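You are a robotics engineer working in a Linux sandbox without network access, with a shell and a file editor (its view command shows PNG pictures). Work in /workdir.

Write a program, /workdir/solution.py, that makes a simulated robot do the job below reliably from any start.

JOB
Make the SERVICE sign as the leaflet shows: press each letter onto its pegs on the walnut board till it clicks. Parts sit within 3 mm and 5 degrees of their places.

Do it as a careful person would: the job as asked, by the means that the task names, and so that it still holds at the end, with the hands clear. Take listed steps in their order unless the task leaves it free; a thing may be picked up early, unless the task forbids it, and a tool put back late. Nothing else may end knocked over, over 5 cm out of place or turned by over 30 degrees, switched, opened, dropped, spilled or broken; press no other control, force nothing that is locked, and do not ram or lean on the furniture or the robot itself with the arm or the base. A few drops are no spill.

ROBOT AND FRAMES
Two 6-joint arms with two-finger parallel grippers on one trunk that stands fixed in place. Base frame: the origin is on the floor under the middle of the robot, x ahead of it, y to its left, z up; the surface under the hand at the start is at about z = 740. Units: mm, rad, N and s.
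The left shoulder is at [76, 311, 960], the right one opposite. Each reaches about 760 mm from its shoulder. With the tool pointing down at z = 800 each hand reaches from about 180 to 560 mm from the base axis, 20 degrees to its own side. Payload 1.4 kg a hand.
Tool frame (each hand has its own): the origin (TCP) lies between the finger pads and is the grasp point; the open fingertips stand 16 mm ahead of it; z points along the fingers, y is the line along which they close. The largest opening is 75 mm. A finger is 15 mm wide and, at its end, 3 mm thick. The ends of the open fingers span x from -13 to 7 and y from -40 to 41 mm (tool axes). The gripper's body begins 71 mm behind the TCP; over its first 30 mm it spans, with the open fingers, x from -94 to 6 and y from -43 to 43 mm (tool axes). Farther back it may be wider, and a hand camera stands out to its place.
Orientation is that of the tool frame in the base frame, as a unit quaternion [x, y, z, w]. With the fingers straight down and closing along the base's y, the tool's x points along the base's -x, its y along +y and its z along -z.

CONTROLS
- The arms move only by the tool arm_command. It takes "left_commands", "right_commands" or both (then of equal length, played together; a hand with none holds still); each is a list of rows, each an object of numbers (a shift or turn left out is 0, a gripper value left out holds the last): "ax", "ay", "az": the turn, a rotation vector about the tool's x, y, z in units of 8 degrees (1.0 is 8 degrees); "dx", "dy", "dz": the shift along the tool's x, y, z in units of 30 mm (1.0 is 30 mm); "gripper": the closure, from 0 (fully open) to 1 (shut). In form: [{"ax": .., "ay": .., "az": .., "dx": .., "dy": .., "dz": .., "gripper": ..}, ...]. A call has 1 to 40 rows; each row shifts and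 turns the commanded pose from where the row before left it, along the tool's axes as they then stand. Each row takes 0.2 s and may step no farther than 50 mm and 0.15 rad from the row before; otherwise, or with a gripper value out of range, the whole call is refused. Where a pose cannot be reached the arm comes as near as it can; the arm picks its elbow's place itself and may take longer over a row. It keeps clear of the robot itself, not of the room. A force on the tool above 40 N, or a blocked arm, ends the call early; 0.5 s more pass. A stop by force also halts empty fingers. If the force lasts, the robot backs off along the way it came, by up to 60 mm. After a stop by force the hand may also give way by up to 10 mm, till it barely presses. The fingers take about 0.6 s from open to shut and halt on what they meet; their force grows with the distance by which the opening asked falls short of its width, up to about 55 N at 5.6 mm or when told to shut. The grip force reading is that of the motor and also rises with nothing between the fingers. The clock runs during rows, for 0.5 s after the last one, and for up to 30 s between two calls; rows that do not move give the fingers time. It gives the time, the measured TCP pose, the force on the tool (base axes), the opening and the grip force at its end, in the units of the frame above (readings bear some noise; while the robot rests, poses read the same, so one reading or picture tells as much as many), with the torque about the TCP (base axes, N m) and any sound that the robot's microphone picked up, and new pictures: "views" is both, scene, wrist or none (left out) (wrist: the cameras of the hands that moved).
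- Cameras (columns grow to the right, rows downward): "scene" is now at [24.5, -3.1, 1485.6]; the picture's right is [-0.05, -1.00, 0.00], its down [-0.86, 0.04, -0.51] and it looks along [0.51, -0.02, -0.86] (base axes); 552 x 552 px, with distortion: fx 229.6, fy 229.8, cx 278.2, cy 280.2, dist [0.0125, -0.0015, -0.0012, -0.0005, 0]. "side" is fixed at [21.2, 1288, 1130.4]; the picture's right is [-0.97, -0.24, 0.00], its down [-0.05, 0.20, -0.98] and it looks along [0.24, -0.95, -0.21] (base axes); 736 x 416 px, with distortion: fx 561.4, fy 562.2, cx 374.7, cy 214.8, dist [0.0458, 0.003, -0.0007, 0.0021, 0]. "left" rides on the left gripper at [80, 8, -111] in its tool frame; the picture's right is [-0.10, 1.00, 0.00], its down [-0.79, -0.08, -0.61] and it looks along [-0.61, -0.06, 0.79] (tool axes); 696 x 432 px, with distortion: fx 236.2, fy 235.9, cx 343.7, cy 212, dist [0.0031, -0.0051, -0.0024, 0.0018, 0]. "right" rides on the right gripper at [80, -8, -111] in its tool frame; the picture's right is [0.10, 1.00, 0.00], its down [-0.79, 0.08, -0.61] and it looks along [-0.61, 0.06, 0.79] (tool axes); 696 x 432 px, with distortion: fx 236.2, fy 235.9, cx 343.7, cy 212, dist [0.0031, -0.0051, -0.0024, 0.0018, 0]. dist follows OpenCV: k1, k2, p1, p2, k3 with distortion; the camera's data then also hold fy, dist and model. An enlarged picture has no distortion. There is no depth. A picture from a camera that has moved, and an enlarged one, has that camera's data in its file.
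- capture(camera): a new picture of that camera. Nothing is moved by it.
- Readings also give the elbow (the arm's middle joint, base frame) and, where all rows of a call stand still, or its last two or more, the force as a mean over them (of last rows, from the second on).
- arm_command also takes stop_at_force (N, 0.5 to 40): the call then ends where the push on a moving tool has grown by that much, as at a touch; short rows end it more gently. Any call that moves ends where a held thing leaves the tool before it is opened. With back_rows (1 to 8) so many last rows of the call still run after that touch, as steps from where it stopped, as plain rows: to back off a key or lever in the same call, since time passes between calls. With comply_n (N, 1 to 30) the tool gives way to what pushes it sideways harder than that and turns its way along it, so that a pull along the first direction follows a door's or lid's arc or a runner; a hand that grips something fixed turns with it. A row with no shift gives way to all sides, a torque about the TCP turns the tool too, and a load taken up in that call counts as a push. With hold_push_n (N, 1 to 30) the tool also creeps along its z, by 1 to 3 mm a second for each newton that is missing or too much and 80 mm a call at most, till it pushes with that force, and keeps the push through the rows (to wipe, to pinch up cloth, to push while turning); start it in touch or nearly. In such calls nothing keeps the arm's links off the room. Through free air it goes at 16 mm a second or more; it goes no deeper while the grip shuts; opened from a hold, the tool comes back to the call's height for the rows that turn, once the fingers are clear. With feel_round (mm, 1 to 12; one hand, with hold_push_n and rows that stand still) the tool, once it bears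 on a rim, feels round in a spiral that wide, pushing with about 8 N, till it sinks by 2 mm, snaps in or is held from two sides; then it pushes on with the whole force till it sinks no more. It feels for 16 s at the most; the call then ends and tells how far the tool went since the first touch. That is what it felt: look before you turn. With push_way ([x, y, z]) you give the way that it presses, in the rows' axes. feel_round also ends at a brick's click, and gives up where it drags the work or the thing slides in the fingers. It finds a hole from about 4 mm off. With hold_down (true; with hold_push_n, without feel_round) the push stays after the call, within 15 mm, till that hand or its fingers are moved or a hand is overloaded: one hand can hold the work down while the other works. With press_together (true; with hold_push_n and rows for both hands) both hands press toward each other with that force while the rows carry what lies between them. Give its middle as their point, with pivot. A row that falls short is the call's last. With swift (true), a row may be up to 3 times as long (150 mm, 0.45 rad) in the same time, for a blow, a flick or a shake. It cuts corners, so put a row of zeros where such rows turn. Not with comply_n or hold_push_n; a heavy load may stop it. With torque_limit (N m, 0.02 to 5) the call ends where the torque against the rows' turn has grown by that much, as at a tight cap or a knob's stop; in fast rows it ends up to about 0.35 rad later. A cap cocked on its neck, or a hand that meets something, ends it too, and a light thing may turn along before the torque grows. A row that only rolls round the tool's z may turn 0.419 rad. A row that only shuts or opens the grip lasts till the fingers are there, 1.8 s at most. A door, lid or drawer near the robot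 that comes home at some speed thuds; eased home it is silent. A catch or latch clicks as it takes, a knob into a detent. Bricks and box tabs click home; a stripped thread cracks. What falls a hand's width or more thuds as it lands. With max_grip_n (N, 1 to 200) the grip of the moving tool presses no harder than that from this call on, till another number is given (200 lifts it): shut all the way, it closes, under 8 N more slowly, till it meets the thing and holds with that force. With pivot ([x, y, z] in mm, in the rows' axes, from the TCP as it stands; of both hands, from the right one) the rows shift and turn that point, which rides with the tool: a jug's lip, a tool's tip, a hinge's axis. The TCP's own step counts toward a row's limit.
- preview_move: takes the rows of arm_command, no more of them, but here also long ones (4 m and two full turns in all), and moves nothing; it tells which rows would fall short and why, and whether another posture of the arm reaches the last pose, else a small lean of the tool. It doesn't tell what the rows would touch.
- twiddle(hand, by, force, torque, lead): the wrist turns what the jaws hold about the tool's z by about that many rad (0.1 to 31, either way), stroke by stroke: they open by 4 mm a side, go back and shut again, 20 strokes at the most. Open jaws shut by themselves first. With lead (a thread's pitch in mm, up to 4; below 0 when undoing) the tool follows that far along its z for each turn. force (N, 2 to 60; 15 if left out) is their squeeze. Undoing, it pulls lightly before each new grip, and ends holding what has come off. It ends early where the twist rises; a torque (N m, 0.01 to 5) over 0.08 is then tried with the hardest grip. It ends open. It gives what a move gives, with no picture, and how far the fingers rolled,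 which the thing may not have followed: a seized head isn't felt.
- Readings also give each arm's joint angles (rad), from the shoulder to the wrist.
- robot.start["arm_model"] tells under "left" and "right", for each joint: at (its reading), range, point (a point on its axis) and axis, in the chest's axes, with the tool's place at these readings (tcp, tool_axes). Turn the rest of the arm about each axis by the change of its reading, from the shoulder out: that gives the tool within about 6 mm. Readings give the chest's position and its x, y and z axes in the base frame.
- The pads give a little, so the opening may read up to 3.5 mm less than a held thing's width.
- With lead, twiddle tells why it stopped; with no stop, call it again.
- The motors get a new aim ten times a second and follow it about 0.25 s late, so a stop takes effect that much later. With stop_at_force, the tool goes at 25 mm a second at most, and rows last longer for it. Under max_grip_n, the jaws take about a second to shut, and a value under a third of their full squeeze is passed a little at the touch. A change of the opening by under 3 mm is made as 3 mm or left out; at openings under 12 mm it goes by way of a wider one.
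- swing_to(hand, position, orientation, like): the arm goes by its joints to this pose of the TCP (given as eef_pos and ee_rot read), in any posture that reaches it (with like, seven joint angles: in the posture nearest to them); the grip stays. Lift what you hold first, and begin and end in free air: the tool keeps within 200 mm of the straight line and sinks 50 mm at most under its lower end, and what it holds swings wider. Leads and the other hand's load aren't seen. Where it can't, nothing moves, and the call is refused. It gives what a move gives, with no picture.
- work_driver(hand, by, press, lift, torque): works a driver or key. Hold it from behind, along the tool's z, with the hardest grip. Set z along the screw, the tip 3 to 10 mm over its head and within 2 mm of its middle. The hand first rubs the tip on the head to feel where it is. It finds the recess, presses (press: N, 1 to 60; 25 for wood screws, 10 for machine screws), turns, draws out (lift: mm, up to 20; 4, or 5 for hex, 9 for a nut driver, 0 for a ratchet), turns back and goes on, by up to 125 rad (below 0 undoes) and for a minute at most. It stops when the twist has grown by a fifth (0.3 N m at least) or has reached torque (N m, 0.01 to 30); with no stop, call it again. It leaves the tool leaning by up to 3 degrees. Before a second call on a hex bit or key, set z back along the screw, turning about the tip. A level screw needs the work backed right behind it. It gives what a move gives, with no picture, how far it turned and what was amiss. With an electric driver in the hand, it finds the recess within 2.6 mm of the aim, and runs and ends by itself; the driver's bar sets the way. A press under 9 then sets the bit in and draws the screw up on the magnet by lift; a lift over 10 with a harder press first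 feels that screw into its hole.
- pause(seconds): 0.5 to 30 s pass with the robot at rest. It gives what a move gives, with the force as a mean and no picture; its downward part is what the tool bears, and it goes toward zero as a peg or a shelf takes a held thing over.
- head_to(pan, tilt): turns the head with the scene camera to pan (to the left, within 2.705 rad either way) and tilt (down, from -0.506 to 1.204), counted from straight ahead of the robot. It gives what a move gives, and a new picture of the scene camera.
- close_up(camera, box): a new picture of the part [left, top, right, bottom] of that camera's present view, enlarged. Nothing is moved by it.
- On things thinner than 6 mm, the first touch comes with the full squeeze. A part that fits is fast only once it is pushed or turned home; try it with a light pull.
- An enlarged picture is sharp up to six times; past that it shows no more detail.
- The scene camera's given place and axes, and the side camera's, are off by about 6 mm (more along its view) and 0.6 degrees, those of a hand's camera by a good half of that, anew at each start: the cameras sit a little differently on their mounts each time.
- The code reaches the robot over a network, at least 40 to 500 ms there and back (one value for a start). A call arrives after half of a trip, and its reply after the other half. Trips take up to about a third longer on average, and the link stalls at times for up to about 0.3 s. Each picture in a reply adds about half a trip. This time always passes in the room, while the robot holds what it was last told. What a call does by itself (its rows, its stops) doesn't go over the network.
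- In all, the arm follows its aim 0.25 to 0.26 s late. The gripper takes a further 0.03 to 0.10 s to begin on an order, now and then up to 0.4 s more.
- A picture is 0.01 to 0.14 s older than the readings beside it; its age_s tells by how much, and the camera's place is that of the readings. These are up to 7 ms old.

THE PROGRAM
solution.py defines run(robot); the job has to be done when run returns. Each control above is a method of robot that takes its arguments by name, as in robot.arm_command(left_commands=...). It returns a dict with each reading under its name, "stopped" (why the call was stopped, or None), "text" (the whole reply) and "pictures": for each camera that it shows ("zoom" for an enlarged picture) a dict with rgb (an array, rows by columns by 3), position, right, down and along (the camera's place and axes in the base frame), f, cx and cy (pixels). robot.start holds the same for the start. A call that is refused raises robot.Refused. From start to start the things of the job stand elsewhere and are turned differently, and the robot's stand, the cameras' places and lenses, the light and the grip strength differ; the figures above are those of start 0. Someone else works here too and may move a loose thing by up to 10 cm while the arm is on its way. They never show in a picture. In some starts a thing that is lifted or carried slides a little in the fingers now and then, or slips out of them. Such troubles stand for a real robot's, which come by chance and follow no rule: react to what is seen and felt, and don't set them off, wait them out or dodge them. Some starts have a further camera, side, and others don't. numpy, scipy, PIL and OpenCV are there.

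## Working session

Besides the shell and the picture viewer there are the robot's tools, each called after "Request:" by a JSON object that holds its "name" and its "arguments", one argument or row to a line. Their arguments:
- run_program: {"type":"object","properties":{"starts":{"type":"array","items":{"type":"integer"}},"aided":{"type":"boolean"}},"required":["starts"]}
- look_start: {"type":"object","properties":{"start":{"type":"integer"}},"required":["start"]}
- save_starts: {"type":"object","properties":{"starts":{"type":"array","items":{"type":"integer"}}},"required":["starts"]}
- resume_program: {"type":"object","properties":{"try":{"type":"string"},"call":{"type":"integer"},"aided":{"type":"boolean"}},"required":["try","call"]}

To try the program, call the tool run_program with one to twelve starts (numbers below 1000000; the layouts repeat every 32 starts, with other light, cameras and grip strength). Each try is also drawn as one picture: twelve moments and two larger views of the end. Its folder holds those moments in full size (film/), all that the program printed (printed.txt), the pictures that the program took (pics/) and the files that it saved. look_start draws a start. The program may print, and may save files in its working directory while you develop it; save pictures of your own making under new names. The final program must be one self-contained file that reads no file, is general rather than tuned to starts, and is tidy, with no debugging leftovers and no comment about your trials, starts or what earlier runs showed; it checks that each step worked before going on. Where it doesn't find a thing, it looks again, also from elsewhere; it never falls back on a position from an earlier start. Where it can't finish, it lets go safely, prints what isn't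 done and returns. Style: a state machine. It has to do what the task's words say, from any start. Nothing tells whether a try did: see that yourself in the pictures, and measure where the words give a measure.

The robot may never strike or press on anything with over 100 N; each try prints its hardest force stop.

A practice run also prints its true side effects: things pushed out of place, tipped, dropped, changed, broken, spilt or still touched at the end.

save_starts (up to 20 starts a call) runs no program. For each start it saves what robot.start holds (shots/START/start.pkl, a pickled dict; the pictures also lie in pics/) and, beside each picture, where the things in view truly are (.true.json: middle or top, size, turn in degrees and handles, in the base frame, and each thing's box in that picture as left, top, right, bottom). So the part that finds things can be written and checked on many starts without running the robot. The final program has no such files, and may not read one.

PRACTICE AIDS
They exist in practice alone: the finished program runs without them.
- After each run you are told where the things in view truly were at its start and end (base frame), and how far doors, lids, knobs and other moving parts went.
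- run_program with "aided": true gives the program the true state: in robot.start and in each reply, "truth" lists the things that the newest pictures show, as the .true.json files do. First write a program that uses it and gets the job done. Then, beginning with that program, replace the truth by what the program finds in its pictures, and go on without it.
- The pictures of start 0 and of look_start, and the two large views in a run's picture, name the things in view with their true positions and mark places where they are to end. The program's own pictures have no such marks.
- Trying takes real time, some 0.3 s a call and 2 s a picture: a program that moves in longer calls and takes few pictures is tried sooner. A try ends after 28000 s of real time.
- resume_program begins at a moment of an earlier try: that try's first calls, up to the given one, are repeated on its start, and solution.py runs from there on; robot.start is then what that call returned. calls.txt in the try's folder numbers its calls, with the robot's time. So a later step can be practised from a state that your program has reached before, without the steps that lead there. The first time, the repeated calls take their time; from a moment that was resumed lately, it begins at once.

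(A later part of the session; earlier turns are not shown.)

```bash
cd /workdir; sed -n 200,400p src/p5*; cat src/p6*
```

```text
        point = point + ray / ray[2] * (SHAPES[kind].thickness - 19)
        result = fit(view, inverse(view.pose) @ pose(about(2, yaw), point), SHAPES[kind].edges, LYING, 4.0)
        likeness = STENCILS.likeness(view, result.frame, kind)
        if result.share > 0.6 and likeness > 0.7:
            found.append((likeness + 0.3 * result.share, Letter(kind, view.pose @ result.frame)))
    letters = []
    for score, letter in sorted(found, key=lambda pair: -pair[0]):
        if all(np.linalg.norm((letter.middle - other.middle)[:2]) > 32 for other in letters):
            letters.append(letter)
    return letters


def paleness_of(view, frame, shape):
    """How far a letter at this frame in the camera's frame has its colour all over; 0 if it is not in full view."""
    pixels = view.pixels(apply(frame, shape.solid))[:, None]
    shown = view.shows(pixels)
    return view.sample(view.paleness, pixels)[shown].mean() if shown.mean() > 0.6 else 0.0


def silhouettes(view, point, kinds, known):
    """For each way of leaning, the (score, kind, frame) with which a letter near this point of the camera's
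    frame covers most of what has its colour. What the known letters account for is left out."""
    half, play, size = 19, 12, 3.0
    middle, cell = view.pixels(point), size * view.focal[0] / point[2]
    steps = np.arange(-half - play, half + play + 1) * cell
    pixels = middle + lattice(steps, steps)[..., :2]
    pale = view.sample(cv2.GaussianBlur(view.paleness, (0, 0), cell / 3), pixels) * view.shows(pixels)
    pale = np.minimum(pale, view.without(known).shows(pixels))
    windows = np.lib.stride_tricks.sliding_window_view(pale, (2 * half + 1,) * 2).reshape((2 * play + 1) ** 2, -1)
    shifts = size * lattice(*[np.arange(-play, play + 1.0)] * 2).reshape(-1, 3)
    spins = about(2, radians(np.arange(0, 360, 10)))
    for kind, tilt in product(kinds, np.linspace(0, np.pi / 2, 8)):
        for way in np.linspace(0, 2 * np.pi, 1 + int(26 * np.sin(tilt)), endpoint=False):
            turns = view.pose[:3, :3].T @ about(2, way) @ about(0, tilt) @ spins
            frames = pose(turns, point) @ shift(z=SHAPES[kind].half[2])
            cells = np.rint((view.pixels(apply(frames, SHAPES[kind].solid)) - middle) / cell).astype(int)
            masks = np.zeros((len(spins), windows.shape[1]), np.float32)
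            np.put_along_axis(masks, (np.clip(cells, -half, half) + half) @ (1, 2 * half + 1), 1, 1)
            scores = masks @ windows.T
            spin, place = np.unravel_index(scores.argmax(), scores.shape)
            yield scores.max(), kind, shift(*shifts[place]) @ frames[spin]


def find_tumbled(view, point, name, known):
    """A letter of this name that lies any way up near this point among the known ones; None if there is none."""
    point, found = apply(inverse(view.pose), point[None])[0], []
    if view.margin(view.pixels(point)) < 0:
        return None
    guesses = silhouettes(view, point, [kind for kind in SHAPES if kind[-1] == name], known)
    for _, kind, frame in sorted(guesses, key=lambda guess: -guess[0])[:20]:
        for reach in (5.0, 3.0):
            result = fit(view, frame, SHAPES[kind].outline, TUMBLED, reach)
            frame = result.frame
        letter = Letter(kind, view.pose @ frame)
        resting = TABLE_Z - 20 < apply(letter.frame, letter.shape.solid)[:, 2].min() < BOARD_Z + 35
        apart = all(np.linalg.norm(letter.centre - other.centre) > 16 for other in known)
        if result.share > 0.74 and resting and apart and paleness_of(view, frame, letter.shape) > 0.8:
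            found.append((result.share - 0.1 * tilt_of(letter.frame), letter))
    note('tumbled', name, sorted((round(s, 2) for s, _ in found), reverse=True)[:3])
    return max(found, key=lambda pair: pair[0])[1] if found else None


def find_board(chart):
    """Rough frame of the board: the reddish oblong of its size. None if there is none."""
    redness = cv2.medianBlur(chart.channels[..., WALNUT].copy(), 5)
    mask = np.uint8(redness > np.median(redness[chart.seen]) + 0.45)
    mask = cv2.morphologyEx(cv2.morphologyEx(mask, cv2.MORPH_CLOSE, disc(6)), cv2.MORPH_OPEN, disc(14))
    for patch in chart.patches(mask > 0):
        middle, sizes, angle = cv2.minAreaRect(np.float32(patch))
        if abs(max(sizes) - 2 * BOARD_HALF[0]) < 80 and abs(min(sizes) - 2 * BOARD_HALF[1]) < 40:
            yaw = radians(angle + 90 * (sizes[1] > sizes[0])) % np.pi - np.pi
            return pose(about(2, yaw), (*middle, BOARD_Z))
    return None


def find_leaflet(chart):
    """The frame in the middle of the leaflet, which leans back from its foot on the table. None if there is none."""
    light = -chart.channels[..., DARK]
    mask = np.uint8(light > np.median(light[chart.seen]) + 0.4)
    mask = cv2.morphologyEx(cv2.morphologyEx(mask, cv2.MORPH_CLOSE, disc(1)), cv2.MORPH_OPEN, disc(2))
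    for patch in chart.patches(mask > 0):
        columns = np.unique(patch[:, 1])
        foot = np.array([(patch[patch[:, 1] == y, 0].min(), y) for y in columns])
        best = np.zeros(len(foot), bool)
        for slope in np.linspace(-0.6, 0.6, 121):
            depth = foot[:, 0] - slope * foot[:, 1]
            on_line = np.abs(depth - np.sort(depth)[len(depth) // 3]) < 4
            best = on_line if on_line.sum() > best.sum() else best
        if best.sum() > 100 and abs(np.ptp(foot[best, 1]) - 2 * LEAFLET_HALF[1]) < 110:
            slope, depth = np.polyfit(foot[best, 1], foot[best, 0], 1)
            y = (foot[best, 1].min() + foot[best, 1].max()) / 2
            frame = pose(about(2, -np.arctan(slope)) @ about(1, LEAFLET_LEAN), (depth + slope * y, y, TABLE_Z))
            if np.ptp(patch[:, 0]) > 60 and frame[0, 3] > 450:
                return frame @ shift(z=LEAFLET_HALF[2])
    return None


def find_spots(chart, letters):
    """Points of the table's plane that have only bare table top, or one of these letters, around them."""
    colour = cv2.blur(chart.channels, (3, 3))
    middle = np.abs(chart.points[..., 1]) < 400
    usual = np.median(colour[middle & chart.seen], 0)
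    alike = (np.abs(colour - usual)[..., [WALNUT, DARK]] < (0.2, 0.5)).all(-1) & chart.seen
    bare = cv2.morphologyEx(np.uint8(alike), cv2.MORPH_CLOSE, disc(2))
    for letter in letters:
        cv2.circle(bare, [int(v) for v in chart.cell(letter.middle)[::-1]], int(66 / chart.CELL), 1, -1)
    grid = lattice(np.arange(250, 660, 30.0), np.arange(-570, 571, 30.0)).reshape(-1, 3) + TABLE_Z * UP
    return grid[cv2.distanceTransform(bare, cv2.DIST_L2, 5)[chart.cell(grid)] * chart.CELL > 60]


def shows_holes(view, frame, name):
    """Whether a letter's side at this frame in the camera's frame has two dark holes where its pegs would go."""
    _, middle, pegs = PLACES[WORD.index(name)]
    holes = np.unique([(x - middle, y * mirror, 0) for x, y in pegs for mirror in (1, -1)], axis=0)
    ring = np.c_[arc((0, 0), 1, 0, 330, 11), np.zeros(12)]
    spots = holes[SHAPES[name].covers(holes), None] + np.vstack([ring, 5.2 * ring])
    light = view.sample(view.rgb, view.pixels(apply(frame, spots))).sum(-1)
    shades = np.median(light[:, :12], 1) / np.median(light[:, 12:], 1)
    note('holes', name, shades)
    return np.sort(shades)[:2].mean() < 0.88


def lies_face_down(view, letter):
    """Whether the side that the letter's frame is on is its back, as told by its outline or else by its holes."""
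    if letter.name in 'SR' or letter.kind == 'lying I':
        return letter.kind.startswith('back')
    seen = inverse(view.pose) @ letter.frame
    from_behind = inverse(seen)[2, 3] < -letter.shape.half[2]
    return shows_holes(view, seen @ shift(z=-letter.shape.thickness * from_behind), letter.name) != from_behind


def track_letter(view, frame, model, steps, spread):
    """Fit of a letter that should be near this frame in the camera's frame."""
    guesses = slide(view, frame, model(inverse(frame)[:3, 3]), steps, 2.0, 6)
    fits = [fit(view, guess, model, spread, 3.0, frame) for guess in guesses]
    return max(fits, key=lambda one: one.share - 0.01 * np.sum((offset(frame, one.frame) / spread) ** 2))


def track_board(view, frame, filled, slack):
    """Fit of the board that should be within slack (mm) of this frame in the camera's frame."""
    model, spread = board_model(filled), np.r_[[slack] * 3, [slack / 300] * 3]
    edges = model(inverse(frame)[:3, 3])
    steps = grid_steps((slack, slack / 6), (slack, slack / 8), (slack / 2, slack / 2), yaw=(slack / 160, slack / 1000))
    guess = slide(view, frame, edges, steps, 1.5 + slack / 8)[0]
    if slack > 10:
        guess = fit(view, guess, lambda eye: edges[edges.channels != BRASS], spread, slack / 3).frame
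        guess = slide(view, guess, edges, grid_steps((slack, 1.0), (4, 2)), 1.5)[0]
    return fit(view, guess, model, spread, 3.0)


def measure_board(views):
    """The board's frame from the head camera's pictures, and the error of that camera's pose that it reveals."""
    rough = find_board(Chart(views, *AREA, BOARD_Z))
    if rough is None:
        raise Setback('the board is not seen')
    view = views[2]
    result = track_board(view, inverse(view.pose) @ rough, (), 24)
    note('head board', result.share)
    if result.share < 0.5:
        raise Setback('the board is not seen clearly')
    upright = view.pose.copy()
    upright[:3, :3] = level(view.pose @ result.frame, 0)[:3, :3] @ result.frame[:3, :3].T
    ray = (upright @ result.frame)[:3, 3] - upright[:3, 3]
    upright[:3, 3] += ray * (BOARD_Z - upright[2, 3] - ray[2]) / ray[2]
    return level(upright @ result.frame, BOARD_Z), inverse(view.pose) @ upright


def find_again(view, letter, slack):
    """The kind and the fit of a letter that should lie within slack (mm) of its frame; None if it does not."""
    if letter.tilted:
        guess, steps = inverse(view.pose) @ letter.frame, grid_steps(*[(8, 2)] * 3)
        result = track_letter(view, guess, letter.shape.outline, steps, (8, 8, 8, 0.1, 0.1, 0.1))
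        note('tilted letter', letter.kind, round(result.share, 2), paleness_of(view, result.frame, letter.shape), offset(guess, result.frame) * DEG)
        seen = result.share > 0.68 and paleness_of(view, result.frame, letter.shape) > 0.8
        return (letter.kind, result) if seen else None
    flat = grid_steps((slack, 2), (slack, 2), (slack / 3, slack / 3), yaw=(0.15, 0.05)), 0.04
    tilted = grid_steps((slack, 3), (slack, 3), (12, 6), (0.36, 0.18), (0.36, 0.18), (0.12, 0.12)), 0.2
    found = []
    for steps, tilt in (flat, tilted):
        for kind in ('I', 'lying I') if letter.name == 'I' else [letter.kind]:
            guess = inverse(view.pose) @ letter.frame @ shift(z=SHAPES[kind].thickness - letter.shape.thickness)
            result = track_letter(view, guess, SHAPES[kind].edges, steps, (20, 20, slack / 3, tilt, tilt, 0.3))
            likeness = STENCILS.likeness(view, result.frame, kind)
            note('letter', kind, round(result.share, 2), round(likeness, 2), offset(guess, result.frame) * DEG)
            near = np.all(np.abs(offset(guess, result.frame)[:3]) < (slack + 12, slack + 12, 24))
            if result.share > 0.72 and likeness > 0.6 and near:
                found.append((result.share + likeness, kind, result))
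        found.sort(key=lambda one: -one[0])
        if found and found[0][0] > 1.6:
            break
    return found[0][1:] if found else None


# ---------------------------------------------------------------- the arms

OPEN, EMPTY = 75.0, 8.0  # fingers that shut to less than EMPTY hold nothing
FINGER_EDGE = np.array([(-21.8, 0, -3), (-5.3, 0, 16.1), (6, 0, 16), (6, 2.7, 16), (6, 7.5, -11), (6, 11.2, -20)])
FINGER_PROFILE = np.array([(6, 3, 16), (-5.3, 3, 16), (6, 5, 4), (-16, 5, 4), (6, 8, -10), (-27, 8, -10),
                           (6, 13, -25), (-34, 13, -25)])  # x, thickness, z


def finger_corners(opening):
    """Corner points of each of the two fingers, in the tool's frame."""
    one = np.vstack([FINGER_PROFILE * (1, 0, 1), FINGER_PROFILE]) + (0, opening / 2, 0)
    return one, one * (1, -1, 1)


def finger_edges():
    """The outline of the open fingers as their hand camera sees it."""
    corners = FINGER_EDGE + (0, OPEN / 2, 0)
    normals = [(0, -1, 0), (0, -1, 0), (0, 0, 1), (0, 1, 0), (0, 1, 0)]
    parts = []
    for a, b, normal, count in zip(corners, corners[1:], normals, (10, 5, 3, 10, 8)):
        points = a + np.outer((np.arange(count) + 1) / (count + 1), b - a)
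        for mirror in ((1, 1, 1), (1, -1, 1)):
            tangents, outward = (np.tile(v * np.array(mirror), (count, 1)) for v in (unit(b - a), normal))
            parts.append(Edges.of(points * mirror, tangents, outward, DARK))
    return Edges.join(parts)


def eased(count):
    """Shares of a way in so many steps, starting and ending slowly."""
    t = np.arange(1, count + 1) / count
    return t - 0.7 * np.sin(2 * np.pi * t) / (2 * np.pi)


class Arm:
    """One arm with its camera, and a running estimate of how its readings differ from the truth.

    The estimate holds six joint zeros, a step of the arm's base and a step of the tool that is
    valid near the latest look only. All poses that go in and out are true ones, except for
    `reading` and `aim`.
    """
    STIFFNESS = np.array([75e3, 75e3, 70e3, 13e3, 13e3, 13e3])  # N mm per rad
    LOCAL = np.r_[[1.5] * 3, radians([0.4] * 3)]
    SPREAD = np.r_[radians([1.2, 1.5, 1.5, 2, 2, 3]), 8, 8, 5, radians([0.4] * 3), LOCAL]

    def __init__(self, robot, side, sounds):
        """sounds is the set that takes in what the microphone picks up."""
        self.robot, self.side, self.reply = robot, side, robot.start
        self.kin = Kinematics(robot.start, side)
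        self.aim, self.sounds = self.reading, sounds
        self.adrift = False  # whether the aim is known only roughly, as after a stop
        self.held = None  # the frame of the letter in the fingers, in the tool's frame
        self.lens = View(robot.start['pictures'][side] if side in robot.start['pictures']
                         else robot.capture(camera=side)['pictures'][side])
        self.mount = inverse(self.reading) @ self.lens.pose
        self.errors, self.covariance = np.zeros(18), np.diag(self.SPREAD ** 2)
        self.looked_at = self.kin.joints(self.reading)[0]
        self.home = pose(about(2, 1.3 * SIDES[side]) @ DOWN, self.kin.base + (60, 220 * SIDES[side], 40))

    # -- readings

    @property
    def reading(self):
        rotation = Rotation.from_quat(self.reply[self.side + '_ee_rot']).as_matrix()
        return pose(rotation, self.reply[self.side + '_eef_pos'])

    @property
    def opening(self):
        return self.reply[self.side + '_opening']

    @property
    def force(self):
        return np.array(self.reply[self.side + '_contact_force'])

    @property
    def tool(self):
        return self.tool_at(self.kin.joints(self.reading)[0], self.errors)

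    def stand(self, errors):
        return nudge(shift(*self.kin.base), errors[6:12]) @ shift(*-self.kin.base)

    def tool_at(self, q, errors):
        return nudge(self.stand(errors) @ self.kin.forward(q + errors[:6]), errors[12:])

    def joints_for(self, tools):
        """Joint readings at true poses, and the least room left to a limit there, roughly in mm."""
        local = inverse(nudge(np.eye(4), self.errors[12:]))
        q, stretch = self.kin.joints(inverse(self.stand(self.errors)) @ tools @ local)
        q = q - self.errors[:6]
        room = np.minimum(q - self.kin.limits[:, 0], self.kin.limits[:, 1] - q).min(-1)
        return q, np.minimum(np.minimum(stretch, 120 * (q[..., 2] - self.kin.crook - 0.15)), 150 * room)

    def reading_for(self, tools):
        return self.kin.forward(self.joints_for(tools)[0])

    # -- looking

    def picture(self, points=None, border=14):
        """A picture of the hand camera, enlarged to these base-frame points, with the fingers masked."""
        camera = self.tool @ self.mount
        box = None if points is None else self.lens.box(apply(inverse(camera), points), border)
        if box is None:
            view = View(self.robot.capture(camera=self.side)['pictures'][self.side])
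        else:
            view = View(self.robot.close_up(camera=self.side, box=box)['pictures']['zoom'])
        view.pose = camera
        for finger in finger_corners(self.opening):
            view.hide(apply(inverse(self.mount), finger))
        return view

    def find_fingers(self):
        """Measure where the camera sits on the hand, from the outline of the open fingers."""
        edges, nominal = finger_edges(), inverse(self.mount)
        box = self.lens.box(apply(nominal, edges.points), 26)
        view = View(self.robot.close_up(camera=self.side, box=box)['pictures']['zoom'])
        guess = slide(view, nominal, edges, grid_steps((9, 1), (8, 1), (9, 3)), 1.0)[0]
        result = fit(view, guess, lambda eye: edges, np.r_[2.5, 2.5, 3.5, radians([0.25] * 3)], 2.0, nominal)
        if result.share > 0.7:
            self.mount = inverse(result.frame)
        return result.share > 0.7

    def learn(self, result, believed, spread):
        """Take in a fit of a thing that is believed to be at a frame within a spread; returns its best frame."""
        q = self.kin.joints(self.reading)[0]
        keep = np.r_[np.ones(12), np.full(6, 0.98 * np.exp(-np.linalg.norm(q - self.looked_at) / 1.5))]
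        self.looked_at, start = q, self.errors * keep
        covariance = self.covariance * np.outer(keep, keep) + np.diag((1 - keep ** 2) * self.SPREAD ** 2)
        doubt = np.diag(np.asarray(spread, float) ** 2)
        noise = doubt + np.linalg.inv(result.information + np.diag([1e-3] * 3 + [10.0] * 3))

        def miss(errors):
            return offset(believed, self.tool_at(q, errors) @ self.mount @ result.frame)

        errors = start
        for _ in range(3):
            now = miss(errors)
            slopes = np.stack([(miss(errors + probe) - now) / 1e-5 for probe in 1e-5 * np.eye(18)], 1)
            gain = covariance @ slopes.T @ np.linalg.inv(slopes @ covariance @ slopes.T + noise)
            errors = start - gain @ (now + slopes @ (start - errors))
        self.errors, self.covariance = errors, (np.eye(18) - gain @ slopes) @ covariance
        return nudge(believed, doubt @ np.linalg.solve(noise, miss(errors)))

    # -- moving

    def follow(self, aims, opening=None, lag=60):
        """Send the arm through these aims, one row each. It has to end within lag (mm) of the last."""
        rows = []
        for before, aim in zip([self.aim, *aims], aims):
            step = offset(before, aim)
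            values = np.r_[step[:3] / 30, np.degrees(step[3:]) / 8]
            rows.append(dict(zip(('dx', 'dy', 'dz', 'ax', 'ay', 'az'), values.tolist())))
        if opening is not None:
            rows[0]['gripper'] = float(np.clip(1 - opening / OPEN, 0, 1))
        for first in range(0, len(rows), 40):
            self.reply = self.robot.arm_command(**{self.side + '_commands': rows[first:first + 40]})
            self.aim = aims[min(first + 40, len(rows)) - 1]
            self.sounds.update(sound for sound in ('snap', 'pop') if sound in str(self.reply.get('heard')))
            short = 'out of reach' in self.reply['text'] or distance(self.aim, self.reading)[0] > lag
            trouble = self.reply['stopped'] or short and 'it fell short'
            if trouble:
                self.aim, self.adrift = self.reading, True
            if self.held is not None and self.opening < EMPTY:
                self.held, trouble = None, 'the letter slipped out'
            if trouble:
                raise Setback(f'{self.side} arm: {trouble}')

    def line_to(self, aim, stride=25.0):
        step = offset(self.aim, aim)
        count = np.ceil(1.7 * max(np.linalg.norm(step[:3]) / stride, np.linalg.norm(step[3:]) / 0.13, 0.01))
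        return [nudge(self.aim, share * step) for share in eased(int(count))]

    def corrected(self, target, gain=1.0):
        """The aim, changed by as much as the tool is off this target."""
        return nudge(self.aim, gain * offset(self.reading, self.reading_for(target)))

    def move(self, target, opening=None, stride=25.0):
        self.follow(self.line_to(self.corrected(target), stride), opening)

    def settle(self, target, tolerance, tries=4):
        """Work the tool onto a target against the joints' friction, which is strongest up and down."""
        for _ in range(tries):
            apart = np.linalg.norm((self.tool - target)[:3, 3] * (1, 1, 0.4))
            if apart < tolerance and distance(self.tool, target)[1] < tolerance / 60:
                break
            self.follow(self.line_to(self.corrected(target, 0.85), 8))

    def sink(self, target, near, patience=3, stride=3.0, way=UP):
        """Lower the tool onto a target in short steps that keep it right over it and bear only lightly on
        what it meets. Ends near the target or where the tool sinks no more; returns the height that is left."""
        deepest = min((self.aim - self.reading)[2, 3], 0) - 25
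        height = lowest = (self.tool - target)[2, 3]
        stalls = 0
        while height > near and stalls < patience:
            resting = self.force[2] > 2.5 or (self.aim - self.reading)[2, 3] < deepest
            lower = raised(target, max(height - stride * (not resting), 0), way)
            self.follow(self.line_to(self.corrected(lower, 0.9), 4))
            height = (self.tool - target)[2, 3]
            stalls = 0 if height < lowest - 1 else stalls + (resting or self.force[2] > 1.6)
            lowest = min(lowest, height)
            note('   sink', (self.tool - target)[:3, 3], self.force)
        return height

    def grip(self, opening):
        self.follow([self.aim] * 2, opening)

    def wait(self, seconds):
        self.follow([self.aim] * int(seconds / 0.2))

    def anchor(self):
        """In free air, set the aim to a known pose again."""
        aim, self.adrift = self.reading, False
        self.reply = self.robot.swing_to(hand=self.side, position=aim[:3, 3].tolist(),
                                         orientation=Rotation.from_matrix(aim[:3, :3]).as_quat().tolist(),
                                         like=list(self.reply[self.side + '_joint angles']))
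        self.aim = self.reading if self.reply['stopped'] else aim

    def give(self, q, point):
        """How far each joint's aim has to lie beyond it per newton that a point of the tool pushes down."""
        heights = apply(self.kin.forward(q + 1e-5 * np.eye(7, 6)), point[None])[:, 0, 2]
        return (heights[6] - heights[:6]) / 1e-5 / self.STIFFNESS

    def press(self, point):
        """Push straight down with a point of the tool, harder and harder till something snaps or the arm
        gives way, and ease off. Returns whether the push got to its full force."""
        rest, load, touch = self.kin.joints(self.aim)[0], 0.0, self.reading
        give = self.give(self.kin.joints(self.reading)[0], point)
        while 'snap' not in self.sounds and self.force[2] < 30 and load < 44:
            if distance(touch, self.reading)[0] > (9 if self.force[2] > 25 else 13):
                break
            more = np.clip(28 - self.force[2], 2, 12 if load < 12 else 4)
            self.follow(self.kin.forward(rest + np.outer(load + more * eased(3), give)), lag=200)
            load += more
            note('   press', round(load, 1), self.tool[:3, 3], self.force)
        firm = self.force[2] > 25
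        self.follow(self.kin.forward(rest + np.outer(load * (1 - eased(8)), give)))
        return firm
```

```bash
cd /workdir; cat src/p7*
```

```text
# ---------------------------------------------------------------- planning

HOVER = 55.0       # height over a grip from which the hand looks, and at which letters travel
WITHDRAW = 30.0    # how far the fingers draw back from a letter that they let sink over
PITCHES = (-24, -12, 0, 10, 20, 28, 35, 42, 48)
STEEP_PITCHES = (-32, 52, 56)
TURN_OVER = (-28, 44)
SAG, SLIDE = 8.0, 14.0  # how far a travelling tool may hang below its way, and a letter below its hold
ARCHES = sorted(((out, 0, up) for up in (0, 12, 25, 40, 60, 85, 120) for out in (0, -30, 30, -70, 70, 120)),
                key=lambda arch: np.hypot(0.6 * arch[0], arch[2]))


@dataclass(frozen=True)
class Grip:
    """Where the fingers meet a letter, in its frame, and the direction in which they close.

    Only a snug grip serves to put the letter on its pegs. In a rough one it may turn as the fingers shut.
    A pinch takes it by its face and its back.
    """
    x: float
    y: float
    degrees: float
    width: float
    style: str = 'snug'
    gap: float = 9.0

    @property
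    def opening(self):
        return min(self.width + 2 * self.gap, OPEN)

    @property
    def cost(self):
        return {'snug': 0, 'tight': 1.5, 'pinch': 2, 'rough': 2 + self.width / 100}[self.style]

    def tool(self, thickness, flipped, pitch):
        """The tool's pose in the letter's frame, with the fingers leaning away from the camera by pitch."""
        lean = about(1, -radians(pitch)) @ DOWN
        x, z = np.meshgrid(np.linspace(0, 1, 12), np.linspace(-14, 16, 31))
        pad = np.stack([6 - x * (11.3 + 0.86 * (16 - z)), 0 * x, z], -1).reshape(-1, 3) @ lean.T
        floor = min(np.interp(pitch, (48, 56), (3, 10)), thickness - 7)
        height = floor - thickness - pad[:, 2].min()
        touching = pad[pad[:, 2] + height < 0, 0]
        heading = pose(about(2, radians(self.degrees - 90 + 180 * flipped)), (self.x, self.y, 0))
        return heading @ pose(lean, (-touching.mean(), 0, height))


GRIPS = {
    'S': [Grip(-0.3, 15, 32, 46), Grip(0.3, -15, 32, 46), Grip(0, 0, 90, 72, 'tight')],
    'E': [Grip(-2, 0, 0, 40), Grip(0, 0, 90, 72, 'tight')],
    'R': [Grip(-0.8, 13, 0, 47.4), Grip(-16, 0, 90, 72, 'tight')],
    'V': [Grip(16.8, 24, -14.7, 14, gap=4.5), Grip(-16.8, 24, 14.7, 14, gap=4.5)],
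    'I': [Grip(0, 0, 0, 14), Grip(0, 0, 90, 72, 'tight')],
    'C': [Grip(-17.5, 0, 0, 14), Grip(0, 0, 90, 71.6, 'tight')],
    'lying I': [Grip(0, 0, 0, 19), Grip(0, 0, 90, 72, 'tight')],
}
GRIPS |= {f'back of {name}': [replace(one, x=-one.x, degrees=-one.degrees) for one in GRIPS[name]] for name in 'SR'}

# Where the fingertips press a letter home: (x, y, directions of the line between them, their opening).
ANY_WAY = range(0, 180, 15)
PRESSES = {'S': (0, 0, ANY_WAY, 0), 'E': (-1, 0, ANY_WAY, 0), 'R': (-10, -3, ANY_WAY, 0), 'V': (0, 13, [0], 25),
           'I': (0, 0, ANY_WAY, 0), 'C': (-8.75, -14.5, [114, 121, 128], 31)}


def rough_grips(shape):
    """Grips right across a letter, from all sides, wherever its two walls are fairly square to the fingers."""
    for degrees in range(0, 180, 8):
        heading = about(2, radians(degrees))
        rim = shape.rim.moved(pose(heading.T))
        for along in range(-28, 29, 7):
            apart = np.abs(rim.points[:, 1] - along)
            walls, band = rim[apart < 4], rim.points[apart < 13, 0]
            order = np.argsort(walls.points[:, 0])
            if len(order) < 4 or np.ptp(band) > 65:
                continue
            if min(-walls.normals[order[:2], 0].max(), walls.normals[order[-2:], 0].min()) > 0.81:
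                x, y, _ = heading @ ((band.min() + band.max()) / 2, along, 0)
                yield Grip(x, y, degrees, np.ptp(band), 'rough', 7)


@dataclass
class Hold:
    """A way to hold a letter: the tool's pose in the letter's frame."""
    arm: Arm
    grip: Grip
    flipped: bool
    pitch: float
    tool: np.ndarray

    @property
    def effort(self):
        return 1 + self.grip.cost + (self.pitch / 60) ** 2


@dataclass
class Leg:
    """One pick of a letter; it ends on the table at `stage` or, without one, on the board or turned over."""
    letter: Letter
    hold: Hold
    stage: np.ndarray
    cost: float


def hand_points(side, opening):
    """Points on the hand in the tool's frame, each with the room that it needs."""
    fingers = np.vstack(finger_corners(opening))
    body = [(x, y, z) for x, z in ((-60, -42), (-94, -60), (6, -60), (-94, -100), (6, -100), (-94, -140))
            for y in (-45, -15, 15, 45)]
    camera = [(x, 8 * SIDES[side] + y, z) for x, z in ((64, -103), (86, -103), (99, -117), (80, -131))
              for y in (-22, 0, 22)]
    return np.vstack([fingers, body, camera]), np.r_[[2.0] * len(fingers), [7.0] * len(body), [4.0] * len(camera)]


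class Room:
    """Boxes that the arms keep clear of."""

    def __init__(self, boxes):
        self.backs = inverse(np.array([frame for frame, _ in boxes]))
        self.halves = np.array([half for _, half in boxes])

    def gaps(self, points):
        local = np.einsum('bij,...j->...bi', self.backs[:, :3, :3], points) + self.backs[:, :3, 3]
        beyond = np.abs(local) - self.halves
        return (np.linalg.norm(np.maximum(beyond, 0), axis=-1) + np.minimum(beyond.max(-1), 0)).min(-1)

    def clearance(self, arm, tools, opening, load=np.zeros((0, 3))):
        """For each tool pose, the least spare room round the arm, the hand and points of its load."""
        points, needs = hand_points(arm.side, opening)
        hand = apply(tools, np.vstack([points, load]))
        hand = np.minimum(self.gaps(hand), hand[..., 2] - TABLE_Z) - np.r_[needs, [3.0] * len(load)]
        q = arm.joints_for(tools)[0]
        as_read = apply(arm.kin.forward(q), points)
        off_shoulder = np.linalg.norm((as_read - arm.kin.base)[..., :2], axis=-1) - 80
        as_read = np.minimum(Room([STAND]).gaps(as_read) - needs - 7, off_shoulder)
        elbow, joint, link = arm.kin.chain(q + arm.errors[:6])
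        wrist = apply(link, np.array([(0, 0, 0), (-50, 0, -10), (-100, 0, 0)]))
        limbs = apply(arm.stand(arm.errors), np.concatenate([wrist, np.stack([joint, (joint + elbow) / 2], -2)], -2))
        limbs = np.minimum(self.gaps(limbs), limbs[..., 2] - TABLE_Z + (0, 0, 30, 0, 0)) - 48
        return np.concatenate([hand, as_read, limbs], -1).min(-1)

    def admits(self, arm, tools, opening, hover, slack=0.0):
        """Whether the hand is clear of everything at these poses and on its way straight up from them."""
        way = np.array([raised(tools, height) for height in np.linspace(0, hover, 5)])
        return self.clearance(arm, way, opening).min() > -slack


def reach_cost(arm, tools, hover):
    room = np.minimum(arm.joints_for(tools)[1], arm.joints_for(raised(tools, hover))[1])
    return np.where(room > 3, 0.8 * np.exp(-np.abs(room) / 10) + 8 * np.exp(-np.abs(room) / 3), np.inf)


class Planner:
    """Finds the cheapest chain of picks that brings a letter to its place, or turns it over."""

    def __init__(self, arms, room, letter, goal, failures):
        """goal is the letter's frame when it is home; failures are the holds that did not work on it."""
        self.arms, self.room, self.letter, self.failures = arms, room, letter, failures
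        self.goal = None if letter.turned else goal
        self.rolls = letter.turned and letter.name == 'I'  # it is turned over where it lies
        self.holds = self.holds_with(GRIPS[letter.kind], PITCHES + STEEP_PITCHES * (letter.turned and not self.rolls))

    def holds_with(self, grips, pitches):
        thickness = self.letter.shape.thickness
        return [Hold(arm, grip, flipped, pitch, grip.tool(thickness, flipped, pitch))
                for grip in grips for flipped in (False, True) for pitch in pitches for arm in self.arms]

    def effort(self, hold):
        alike = [one for one in self.failures if (one.arm, one.grip) == (hold.arm, hold.grip)]
        return hold.effort + sum(0.3 + 0.7 * (one.pitch == hold.pitch) for one in alike)

    def add_rough_holds(self):
        """For a letter that is hard to get at: add the best few rough holds that fit it where it lies."""
        grips = [*GRIPS[self.letter.kind], *rough_grips(self.letter.shape)]
        holds = self.holds_with(grips, PITCHES + STEEP_PITCHES)
        tools = self.letter.frame @ np.array([hold.tool for hold in holds])
        reach = {arm: reach_cost(arm, tools, HOVER) for arm in self.arms}
        costs = np.array([reach[hold.arm][k] + self.effort(hold) for k, hold in enumerate(holds)])
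        best = (holds[k] for k in np.argsort(costs) if np.isfinite(costs[k]))
        self.holds += islice((hold for hold in best if self.is_clear(hold, self.letter.frame)), 12)

    def sweep(self, hold, last):
        """The tool's poses in the letter's frame that a pick with this hold takes in."""
        if last and self.rolls:
            return np.array([hold.grip.tool(self.letter.shape.thickness, hold.flipped, pitch) for pitch in TURN_OVER])
        return hold.tool[None]

    def is_clear(self, hold, frame, last=False):
        return self.room.admits(hold.arm, frame @ self.sweep(hold, last), hold.grip.opening, HOVER)

    def ending(self, hold):
        """What it costs to do the last pick with this hold."""
        if self.rolls:
            return 0 if hold.grip.style == 'tight' and hold.pitch == 20 else np.inf
        if self.goal is None:
            return 0 if hold.pitch == max(STEEP_PITCHES) else np.inf
        tool = self.goal @ hold.tool
        if hold.grip.style != 'snug' or not self.room.admits(hold.arm, tool, hold.grip.width + 8, 30):
            return np.inf
        return reach_cost(hold.arm, tool, 30) + (hold.pitch / 26) ** 4

    def costs(self, frames, last, usable):
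        table = np.full((len(frames), len(self.holds)), np.inf)
        for k in np.flatnonzero(usable):
            hold = self.holds[k]
            table[:, k] = reach_cost(hold.arm, frames[:, None] @ self.sweep(hold, last), HOVER).max(1)
        return table

    def first_leg(self, stages, stage_costs):
        """The first pick of the best chain, or None; stages are frames at which the letter may be set down."""
        ending = np.array([self.ending(hold) for hold in self.holds])
        effort = np.array([self.effort(hold) for hold in self.holds])
        frames = np.concatenate([self.letter.frame[None], stages])
        final = self.costs(frames, True, np.isfinite(ending)) + ending + effort
        if self.rolls and self.letter.middle[2] > TABLE_Z + self.letter.shape.thickness + 4:
            final[0] = np.inf
        reach = self.costs(frames, False, np.ones(len(self.holds)))
        for _ in range(1500):
            chain, cost = self.cheapest(final, reach, effort, np.r_[np.inf, stage_costs])
            if not np.isfinite(cost):
                break
            blocked = [(i, k, last) for i, k, last in chain if not self.is_clear(self.holds[k], frames[i], last)]
            if not blocked:
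                return Leg(self.letter, self.holds[chain[0][1]], frames[chain[1][0]] if chain[1:] else None, cost)
            for i, k, last in blocked:
                (final if last else reach)[i, k] = np.inf
        return None

    @staticmethod
    def cheapest(final, reach, effort, parking):
        """The best chain of up to three picks, as (frame, hold, whether last) at each pick and set-down."""
        levels = [(final, None)]
        for _ in range(2):
            onward = reach + (levels[-1][0].min(1) + parking)[:, None]
            levels.append((reach + onward.min(0) + effort, onward.argmin(0)))
        best = int(np.argmin([table[0].min() for table, _ in levels]))
        chain, at = [], 0
        for table, stage in levels[best::-1]:
            k = table[at].argmin()
            chain.append((at, k, stage is None))
            if stage is not None:
                at = stage[k]
                chain.append((at, k, False))
        return chain, levels[best][0][0].min()


def plan_pinch(arms, room, letter, failures):
    """The leg that takes a letter which stands on its edge by the top of its face and back; None if none does."""
    shape, up = letter.shape, unit(letter.frame[2, :3] * (1, 1, 0))
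    points = shape.solid[np.isclose(shape.solid[:, 2], -shape.half[2])]
    points = points[np.linalg.norm(points[:, None, :2] - shape.rim.points[:, :2], axis=-1).min(1) > 5]
    point = points[np.argmax(points @ up - 0.3 * np.abs(np.cross(points, up)[:, 2]))]
    grip, legs = Grip(*point[:2], 0, shape.thickness, 'pinch', 11), []
    for arm, side, pitch in product(arms, (1, -1), PITCHES):
        axes = np.array([np.cross(up, side * UP), side * UP, -up]).T
        hold = Hold(arm, grip, side < 0, pitch, pose(axes @ about(1, -radians(pitch)), point) @ shift(z=-8))
        tool, failed = letter.frame @ hold.tool, sum((one.arm, one.pitch) == (arm, pitch) for one in failures)
        if room.admits(arm, tool, grip.opening, HOVER):
            legs.append(Leg(letter, hold, None, reach_cost(arm, tool, HOVER) + hold.effort + failed))
    return min((leg for leg in legs if np.isfinite(leg.cost)), key=lambda leg: leg.cost, default=None)


def plan_tip(arm, room, letter, opening, spots, gaps):
    """The tool's pose, low over one of these spots, in which the held letter will sink onto its back when let go."""
    leans = np.array([about(1, -radians(pitch)) @ about(0, radians(lean)) @ DOWN
                      for pitch in range(-64, 49, 4) for lean in range(-48, 49, 12)])
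    tilts = np.arccos((leans @ arm.held[:3, :3])[:, 2, 2] * (-1 if letter.face_down else 1))
    points, needs = hand_points(arm.side, opening)
    options = []
    for lean, tilt in zip(leans[tilts < 1.2], tilts[tilts < 1.2]):
        foot = -(apply(arm.held, letter.shape.solid) @ lean[2]).min()
        height = max(foot + 3, (needs + 3 - points @ lean[2]).max())
        turns = about(2, radians(np.arange(0, 360, 15))) @ lean
        tools = pose(turns, spots[:, None] - turns @ arm.held[:3, 3] * (1, 1, 0) + height * UP)
        costs = reach_cost(arm, tools, HOVER) + reach_cost(arm, tools @ shift(z=-WITHDRAW), HOVER)
        costs += np.linalg.norm(tools - arm.tool, axis=(2, 3)) / 500 + 4 * np.exp(-gaps / 50)[:, None]
        costs += (height - foot) / 20 + 2 * max(tilt, 0.7)
        options += [(costs.flat[k], tools.reshape(-1, 4, 4)[k]) for k in np.argsort(costs, None)[:60]]
    for cost, tool in sorted(options, key=lambda option: option[0])[:500]:
        if np.isfinite(cost) and room.admits(arm, tool, opening, HOVER):
            return tool
    raise Setback(f'the {arm.side} hand cannot bring the face of the {letter.name} up')


def fingertip(heading, pitch):
    """The tool's pose with the lowest point of its shut fingers at the origin, and that point of the tool."""
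    tip = np.array([np.clip(pitch, -5.3, 6), 0, 16])
    return pose(about(2, heading) @ about(1, -radians(pitch)) @ DOWN) @ shift(*-tip), tip


def bearing(arm, point):
    return np.arctan2(*(point - arm.kin.base)[1::-1])


def vantage(arms, room, letter):
    """The arm, and the pose of its tool, whose camera best sees a letter's face or back."""
    point, options = letter.centre, []
    for arm, back, swing, pitch in product(arms, (0, 30, 60, 100, 140), (0, -0.7, 0.7, -1.4, 1.4), (0, 20, 35, 48)):
        tool = pose(about(2, bearing(arm, point) + swing), point) @ shift(-back, 0, 85) @ fingertip(0, pitch)[0]
        seen = inverse(tool @ arm.mount) @ letter.frame
        slant = 1 - abs(unit(seen[:3, 3]) @ seen[:3, 2])
        cut_off = np.exp(-arm.lens.margin(arm.lens.pixels(apply(seen, letter.shape.corners))).min() / 20)
        cost = back / 80 + abs(swing) / 5 + pitch / 100 + 4 * slant ** 2 + 2 * cut_off
        options.append((reach_cost(arm, tool, 0) + cost, arm, tool))
    for cost, arm, tool in sorted(options, key=lambda option: option[0]):
        if np.isfinite(cost) and room.clearance(arm, tool, OPEN) > 5:
            return arm, tool
    raise Setback('no hand gets near enough to look')


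def plan_drag(arms, room, letter, spots):
    """How to hook the shut fingertips behind a wall of a letter and draw it towards one of these spots.
    Returns the arm, the tool's pose in the letter's frame, and the way."""
    shape, to_letter = letter.shape, letter.frame[:3, :3].T
    grid = lattice(np.arange(-45, 46, 1.5), np.arange(-54, 55, 1.5)).reshape(-1, 3) - (0, 0, 7)
    outline = apply(letter.frame, shape.rim.points[::3] - (0, 0, 3))
    finger = np.array([(x, y, z) for x in (-6, 0, 6.5) for y in (-4, 4) for z in (17, 13, 9)])
    ways = (spots - letter.middle) * (1, 1, 0)
    options = []
    for way in sorted(ways[np.linalg.norm(ways, axis=1) > 50], key=np.linalg.norm)[:12]:
        way = unit(way) * min(np.linalg.norm(way), 80)
        if room.gaps(outline + np.linspace(0, way, 10)[:, None]).min() < min(room.gaps(outline).min() - 1, 3):
            continue
        ahead = about(2, np.array([-0.5, 0, 0.5])) @ to_letter @ unit(way)
        rays = shape.covers(grid[:, None, None] + ahead[:, None] * np.arange(4, 26, 2.0)[:, None])
        caught = rays.any(2).all(1) & ~rays[:, :, 0].any(1) & ~shape.covers(grid)
        points = grid[caught]
        slack = np.abs(np.cross(ahead[1], points)[:, 2]) / 30 + rays[caught, 1].argmax(1) / 20
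        for arm, swing, pitch in product(arms, (0, -0.35, 0.35), (0, 20, 35, 48, 54, 57.5)):
            tool = fingertip(bearing(arm, letter.middle) + swing, pitch)[0]
            low = apply(tool, finger)
            fits = ~shape.covers(points[:, None] + low[low[:, 2] < 4] @ to_letter.T).any(1)
            tools = pose(position=apply(letter.frame, points[fits])) @ tool
            costs = reach_cost(arm, tools, HOVER) + reach_cost(arm, shift(*way) @ tools, HOVER) + slack[fits]
            if fits.any():
                far = np.exp((np.linalg.norm((letter.middle + way - arm.kin.base)[:2]) - 640) / 30)
                options.append((costs.min() + far + pitch / 100, arm, tools[costs.argmin()], way))
    for cost, arm, tool, way in sorted(options, key=lambda option: option[0]):
        if np.isfinite(cost) and room.admits(arm, pose(position=np.linspace(0, way, 5)) @ tool, 0, HOVER):
            return arm, inverse(letter.frame) @ tool, way
    raise Setback(f'no hand can get at the {letter.kind}')


def press_pose(arm, room, frame, kind):
    """The tool's pose for pressing the letter at this frame, the point of it that touches, and the opening."""
    x, y, directions, opening = PRESSES[kind]
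    options = []
    for degrees in (one + flip for one in directions for flip in (-90, 90)):
        for pitch in PITCHES:
            tool, tip = fingertip(radians(degrees), pitch)
            tool = frame @ shift(x, y) @ tool
            strain = np.linalg.norm(arm.give(arm.joints_for(tool)[0], tip)[3:])
            options.append((reach_cost(arm, tool, 20) + 150 * strain + 0.4 * distance(arm.tool, tool)[1], tool, tip))
    for cost, tool, tip in sorted(options, key=lambda option: option[0]):
        if np.isfinite(cost) and room.clearance(arm, raised(tool, 6), opening) > 0:
            return tool, tip, opening
    raise Setback(f'the {arm.side} hand cannot reach the {kind} to press it')


def free_path(arm, room, target, opening, load):
    """Tool poses from here to the target: straight in the joints, or arched up and out to clear things."""
    start, end = arm.joints_for(arm.tool)[0], arm.joints_for(target)[0]

    def way(phases, arch):
        straight = arm.tool_at(start + np.outer(1 - np.cos(phases), end - start) / 2, arm.errors)
        return pose(position=np.outer(np.sin(phases), arch)) @ straight

    def spare(arch):
        tools = way(phases, arch)
        gap = np.minimum(*(room.clearance(arm, raised(tools, -sag), opening, load) for sag in (0, SAG)))
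        from_ends = np.linalg.norm(tools[:, None, :3, 3] - tools[[0, -1], :3, 3], axis=-1)
        wanted = np.minimum((gap[[0, -1]] - 1.5 + 0.15 * np.maximum(from_ends - 10, 0)).min(1), 8)
        play = arm.joints_for(tools)[1]
        return min((gap - wanted).min(), 5 * (play.min() - min(play[0] - 0.5, play[-1] - 0.5, 3)))

    phases, best, best_spare = np.linspace(0, np.pi, 61), None, -np.inf
    for arch in ARCHES:
        if best_spare < 0 and (now := spare(arch)) > best_spare:
            best, best_spare = arch, now
    tools = way(phases, best)
    steps = np.array([distance(a, b) for a, b in zip(tools, tools[1:])]) / (44, 0.13)
    turns = np.abs(np.diff(arm.joints_for(tools)[0][:, :3], axis=0)) / 0.13
    rows = np.r_[0, np.cumsum(np.c_[steps, turns].max(1) + 1e-6)]
    note('   arch', best, round(best_spare, 1))
    return way(np.interp(rows[-1] * eased(int(1.7 * rows[-1]) + 2), rows, phases), best)
```

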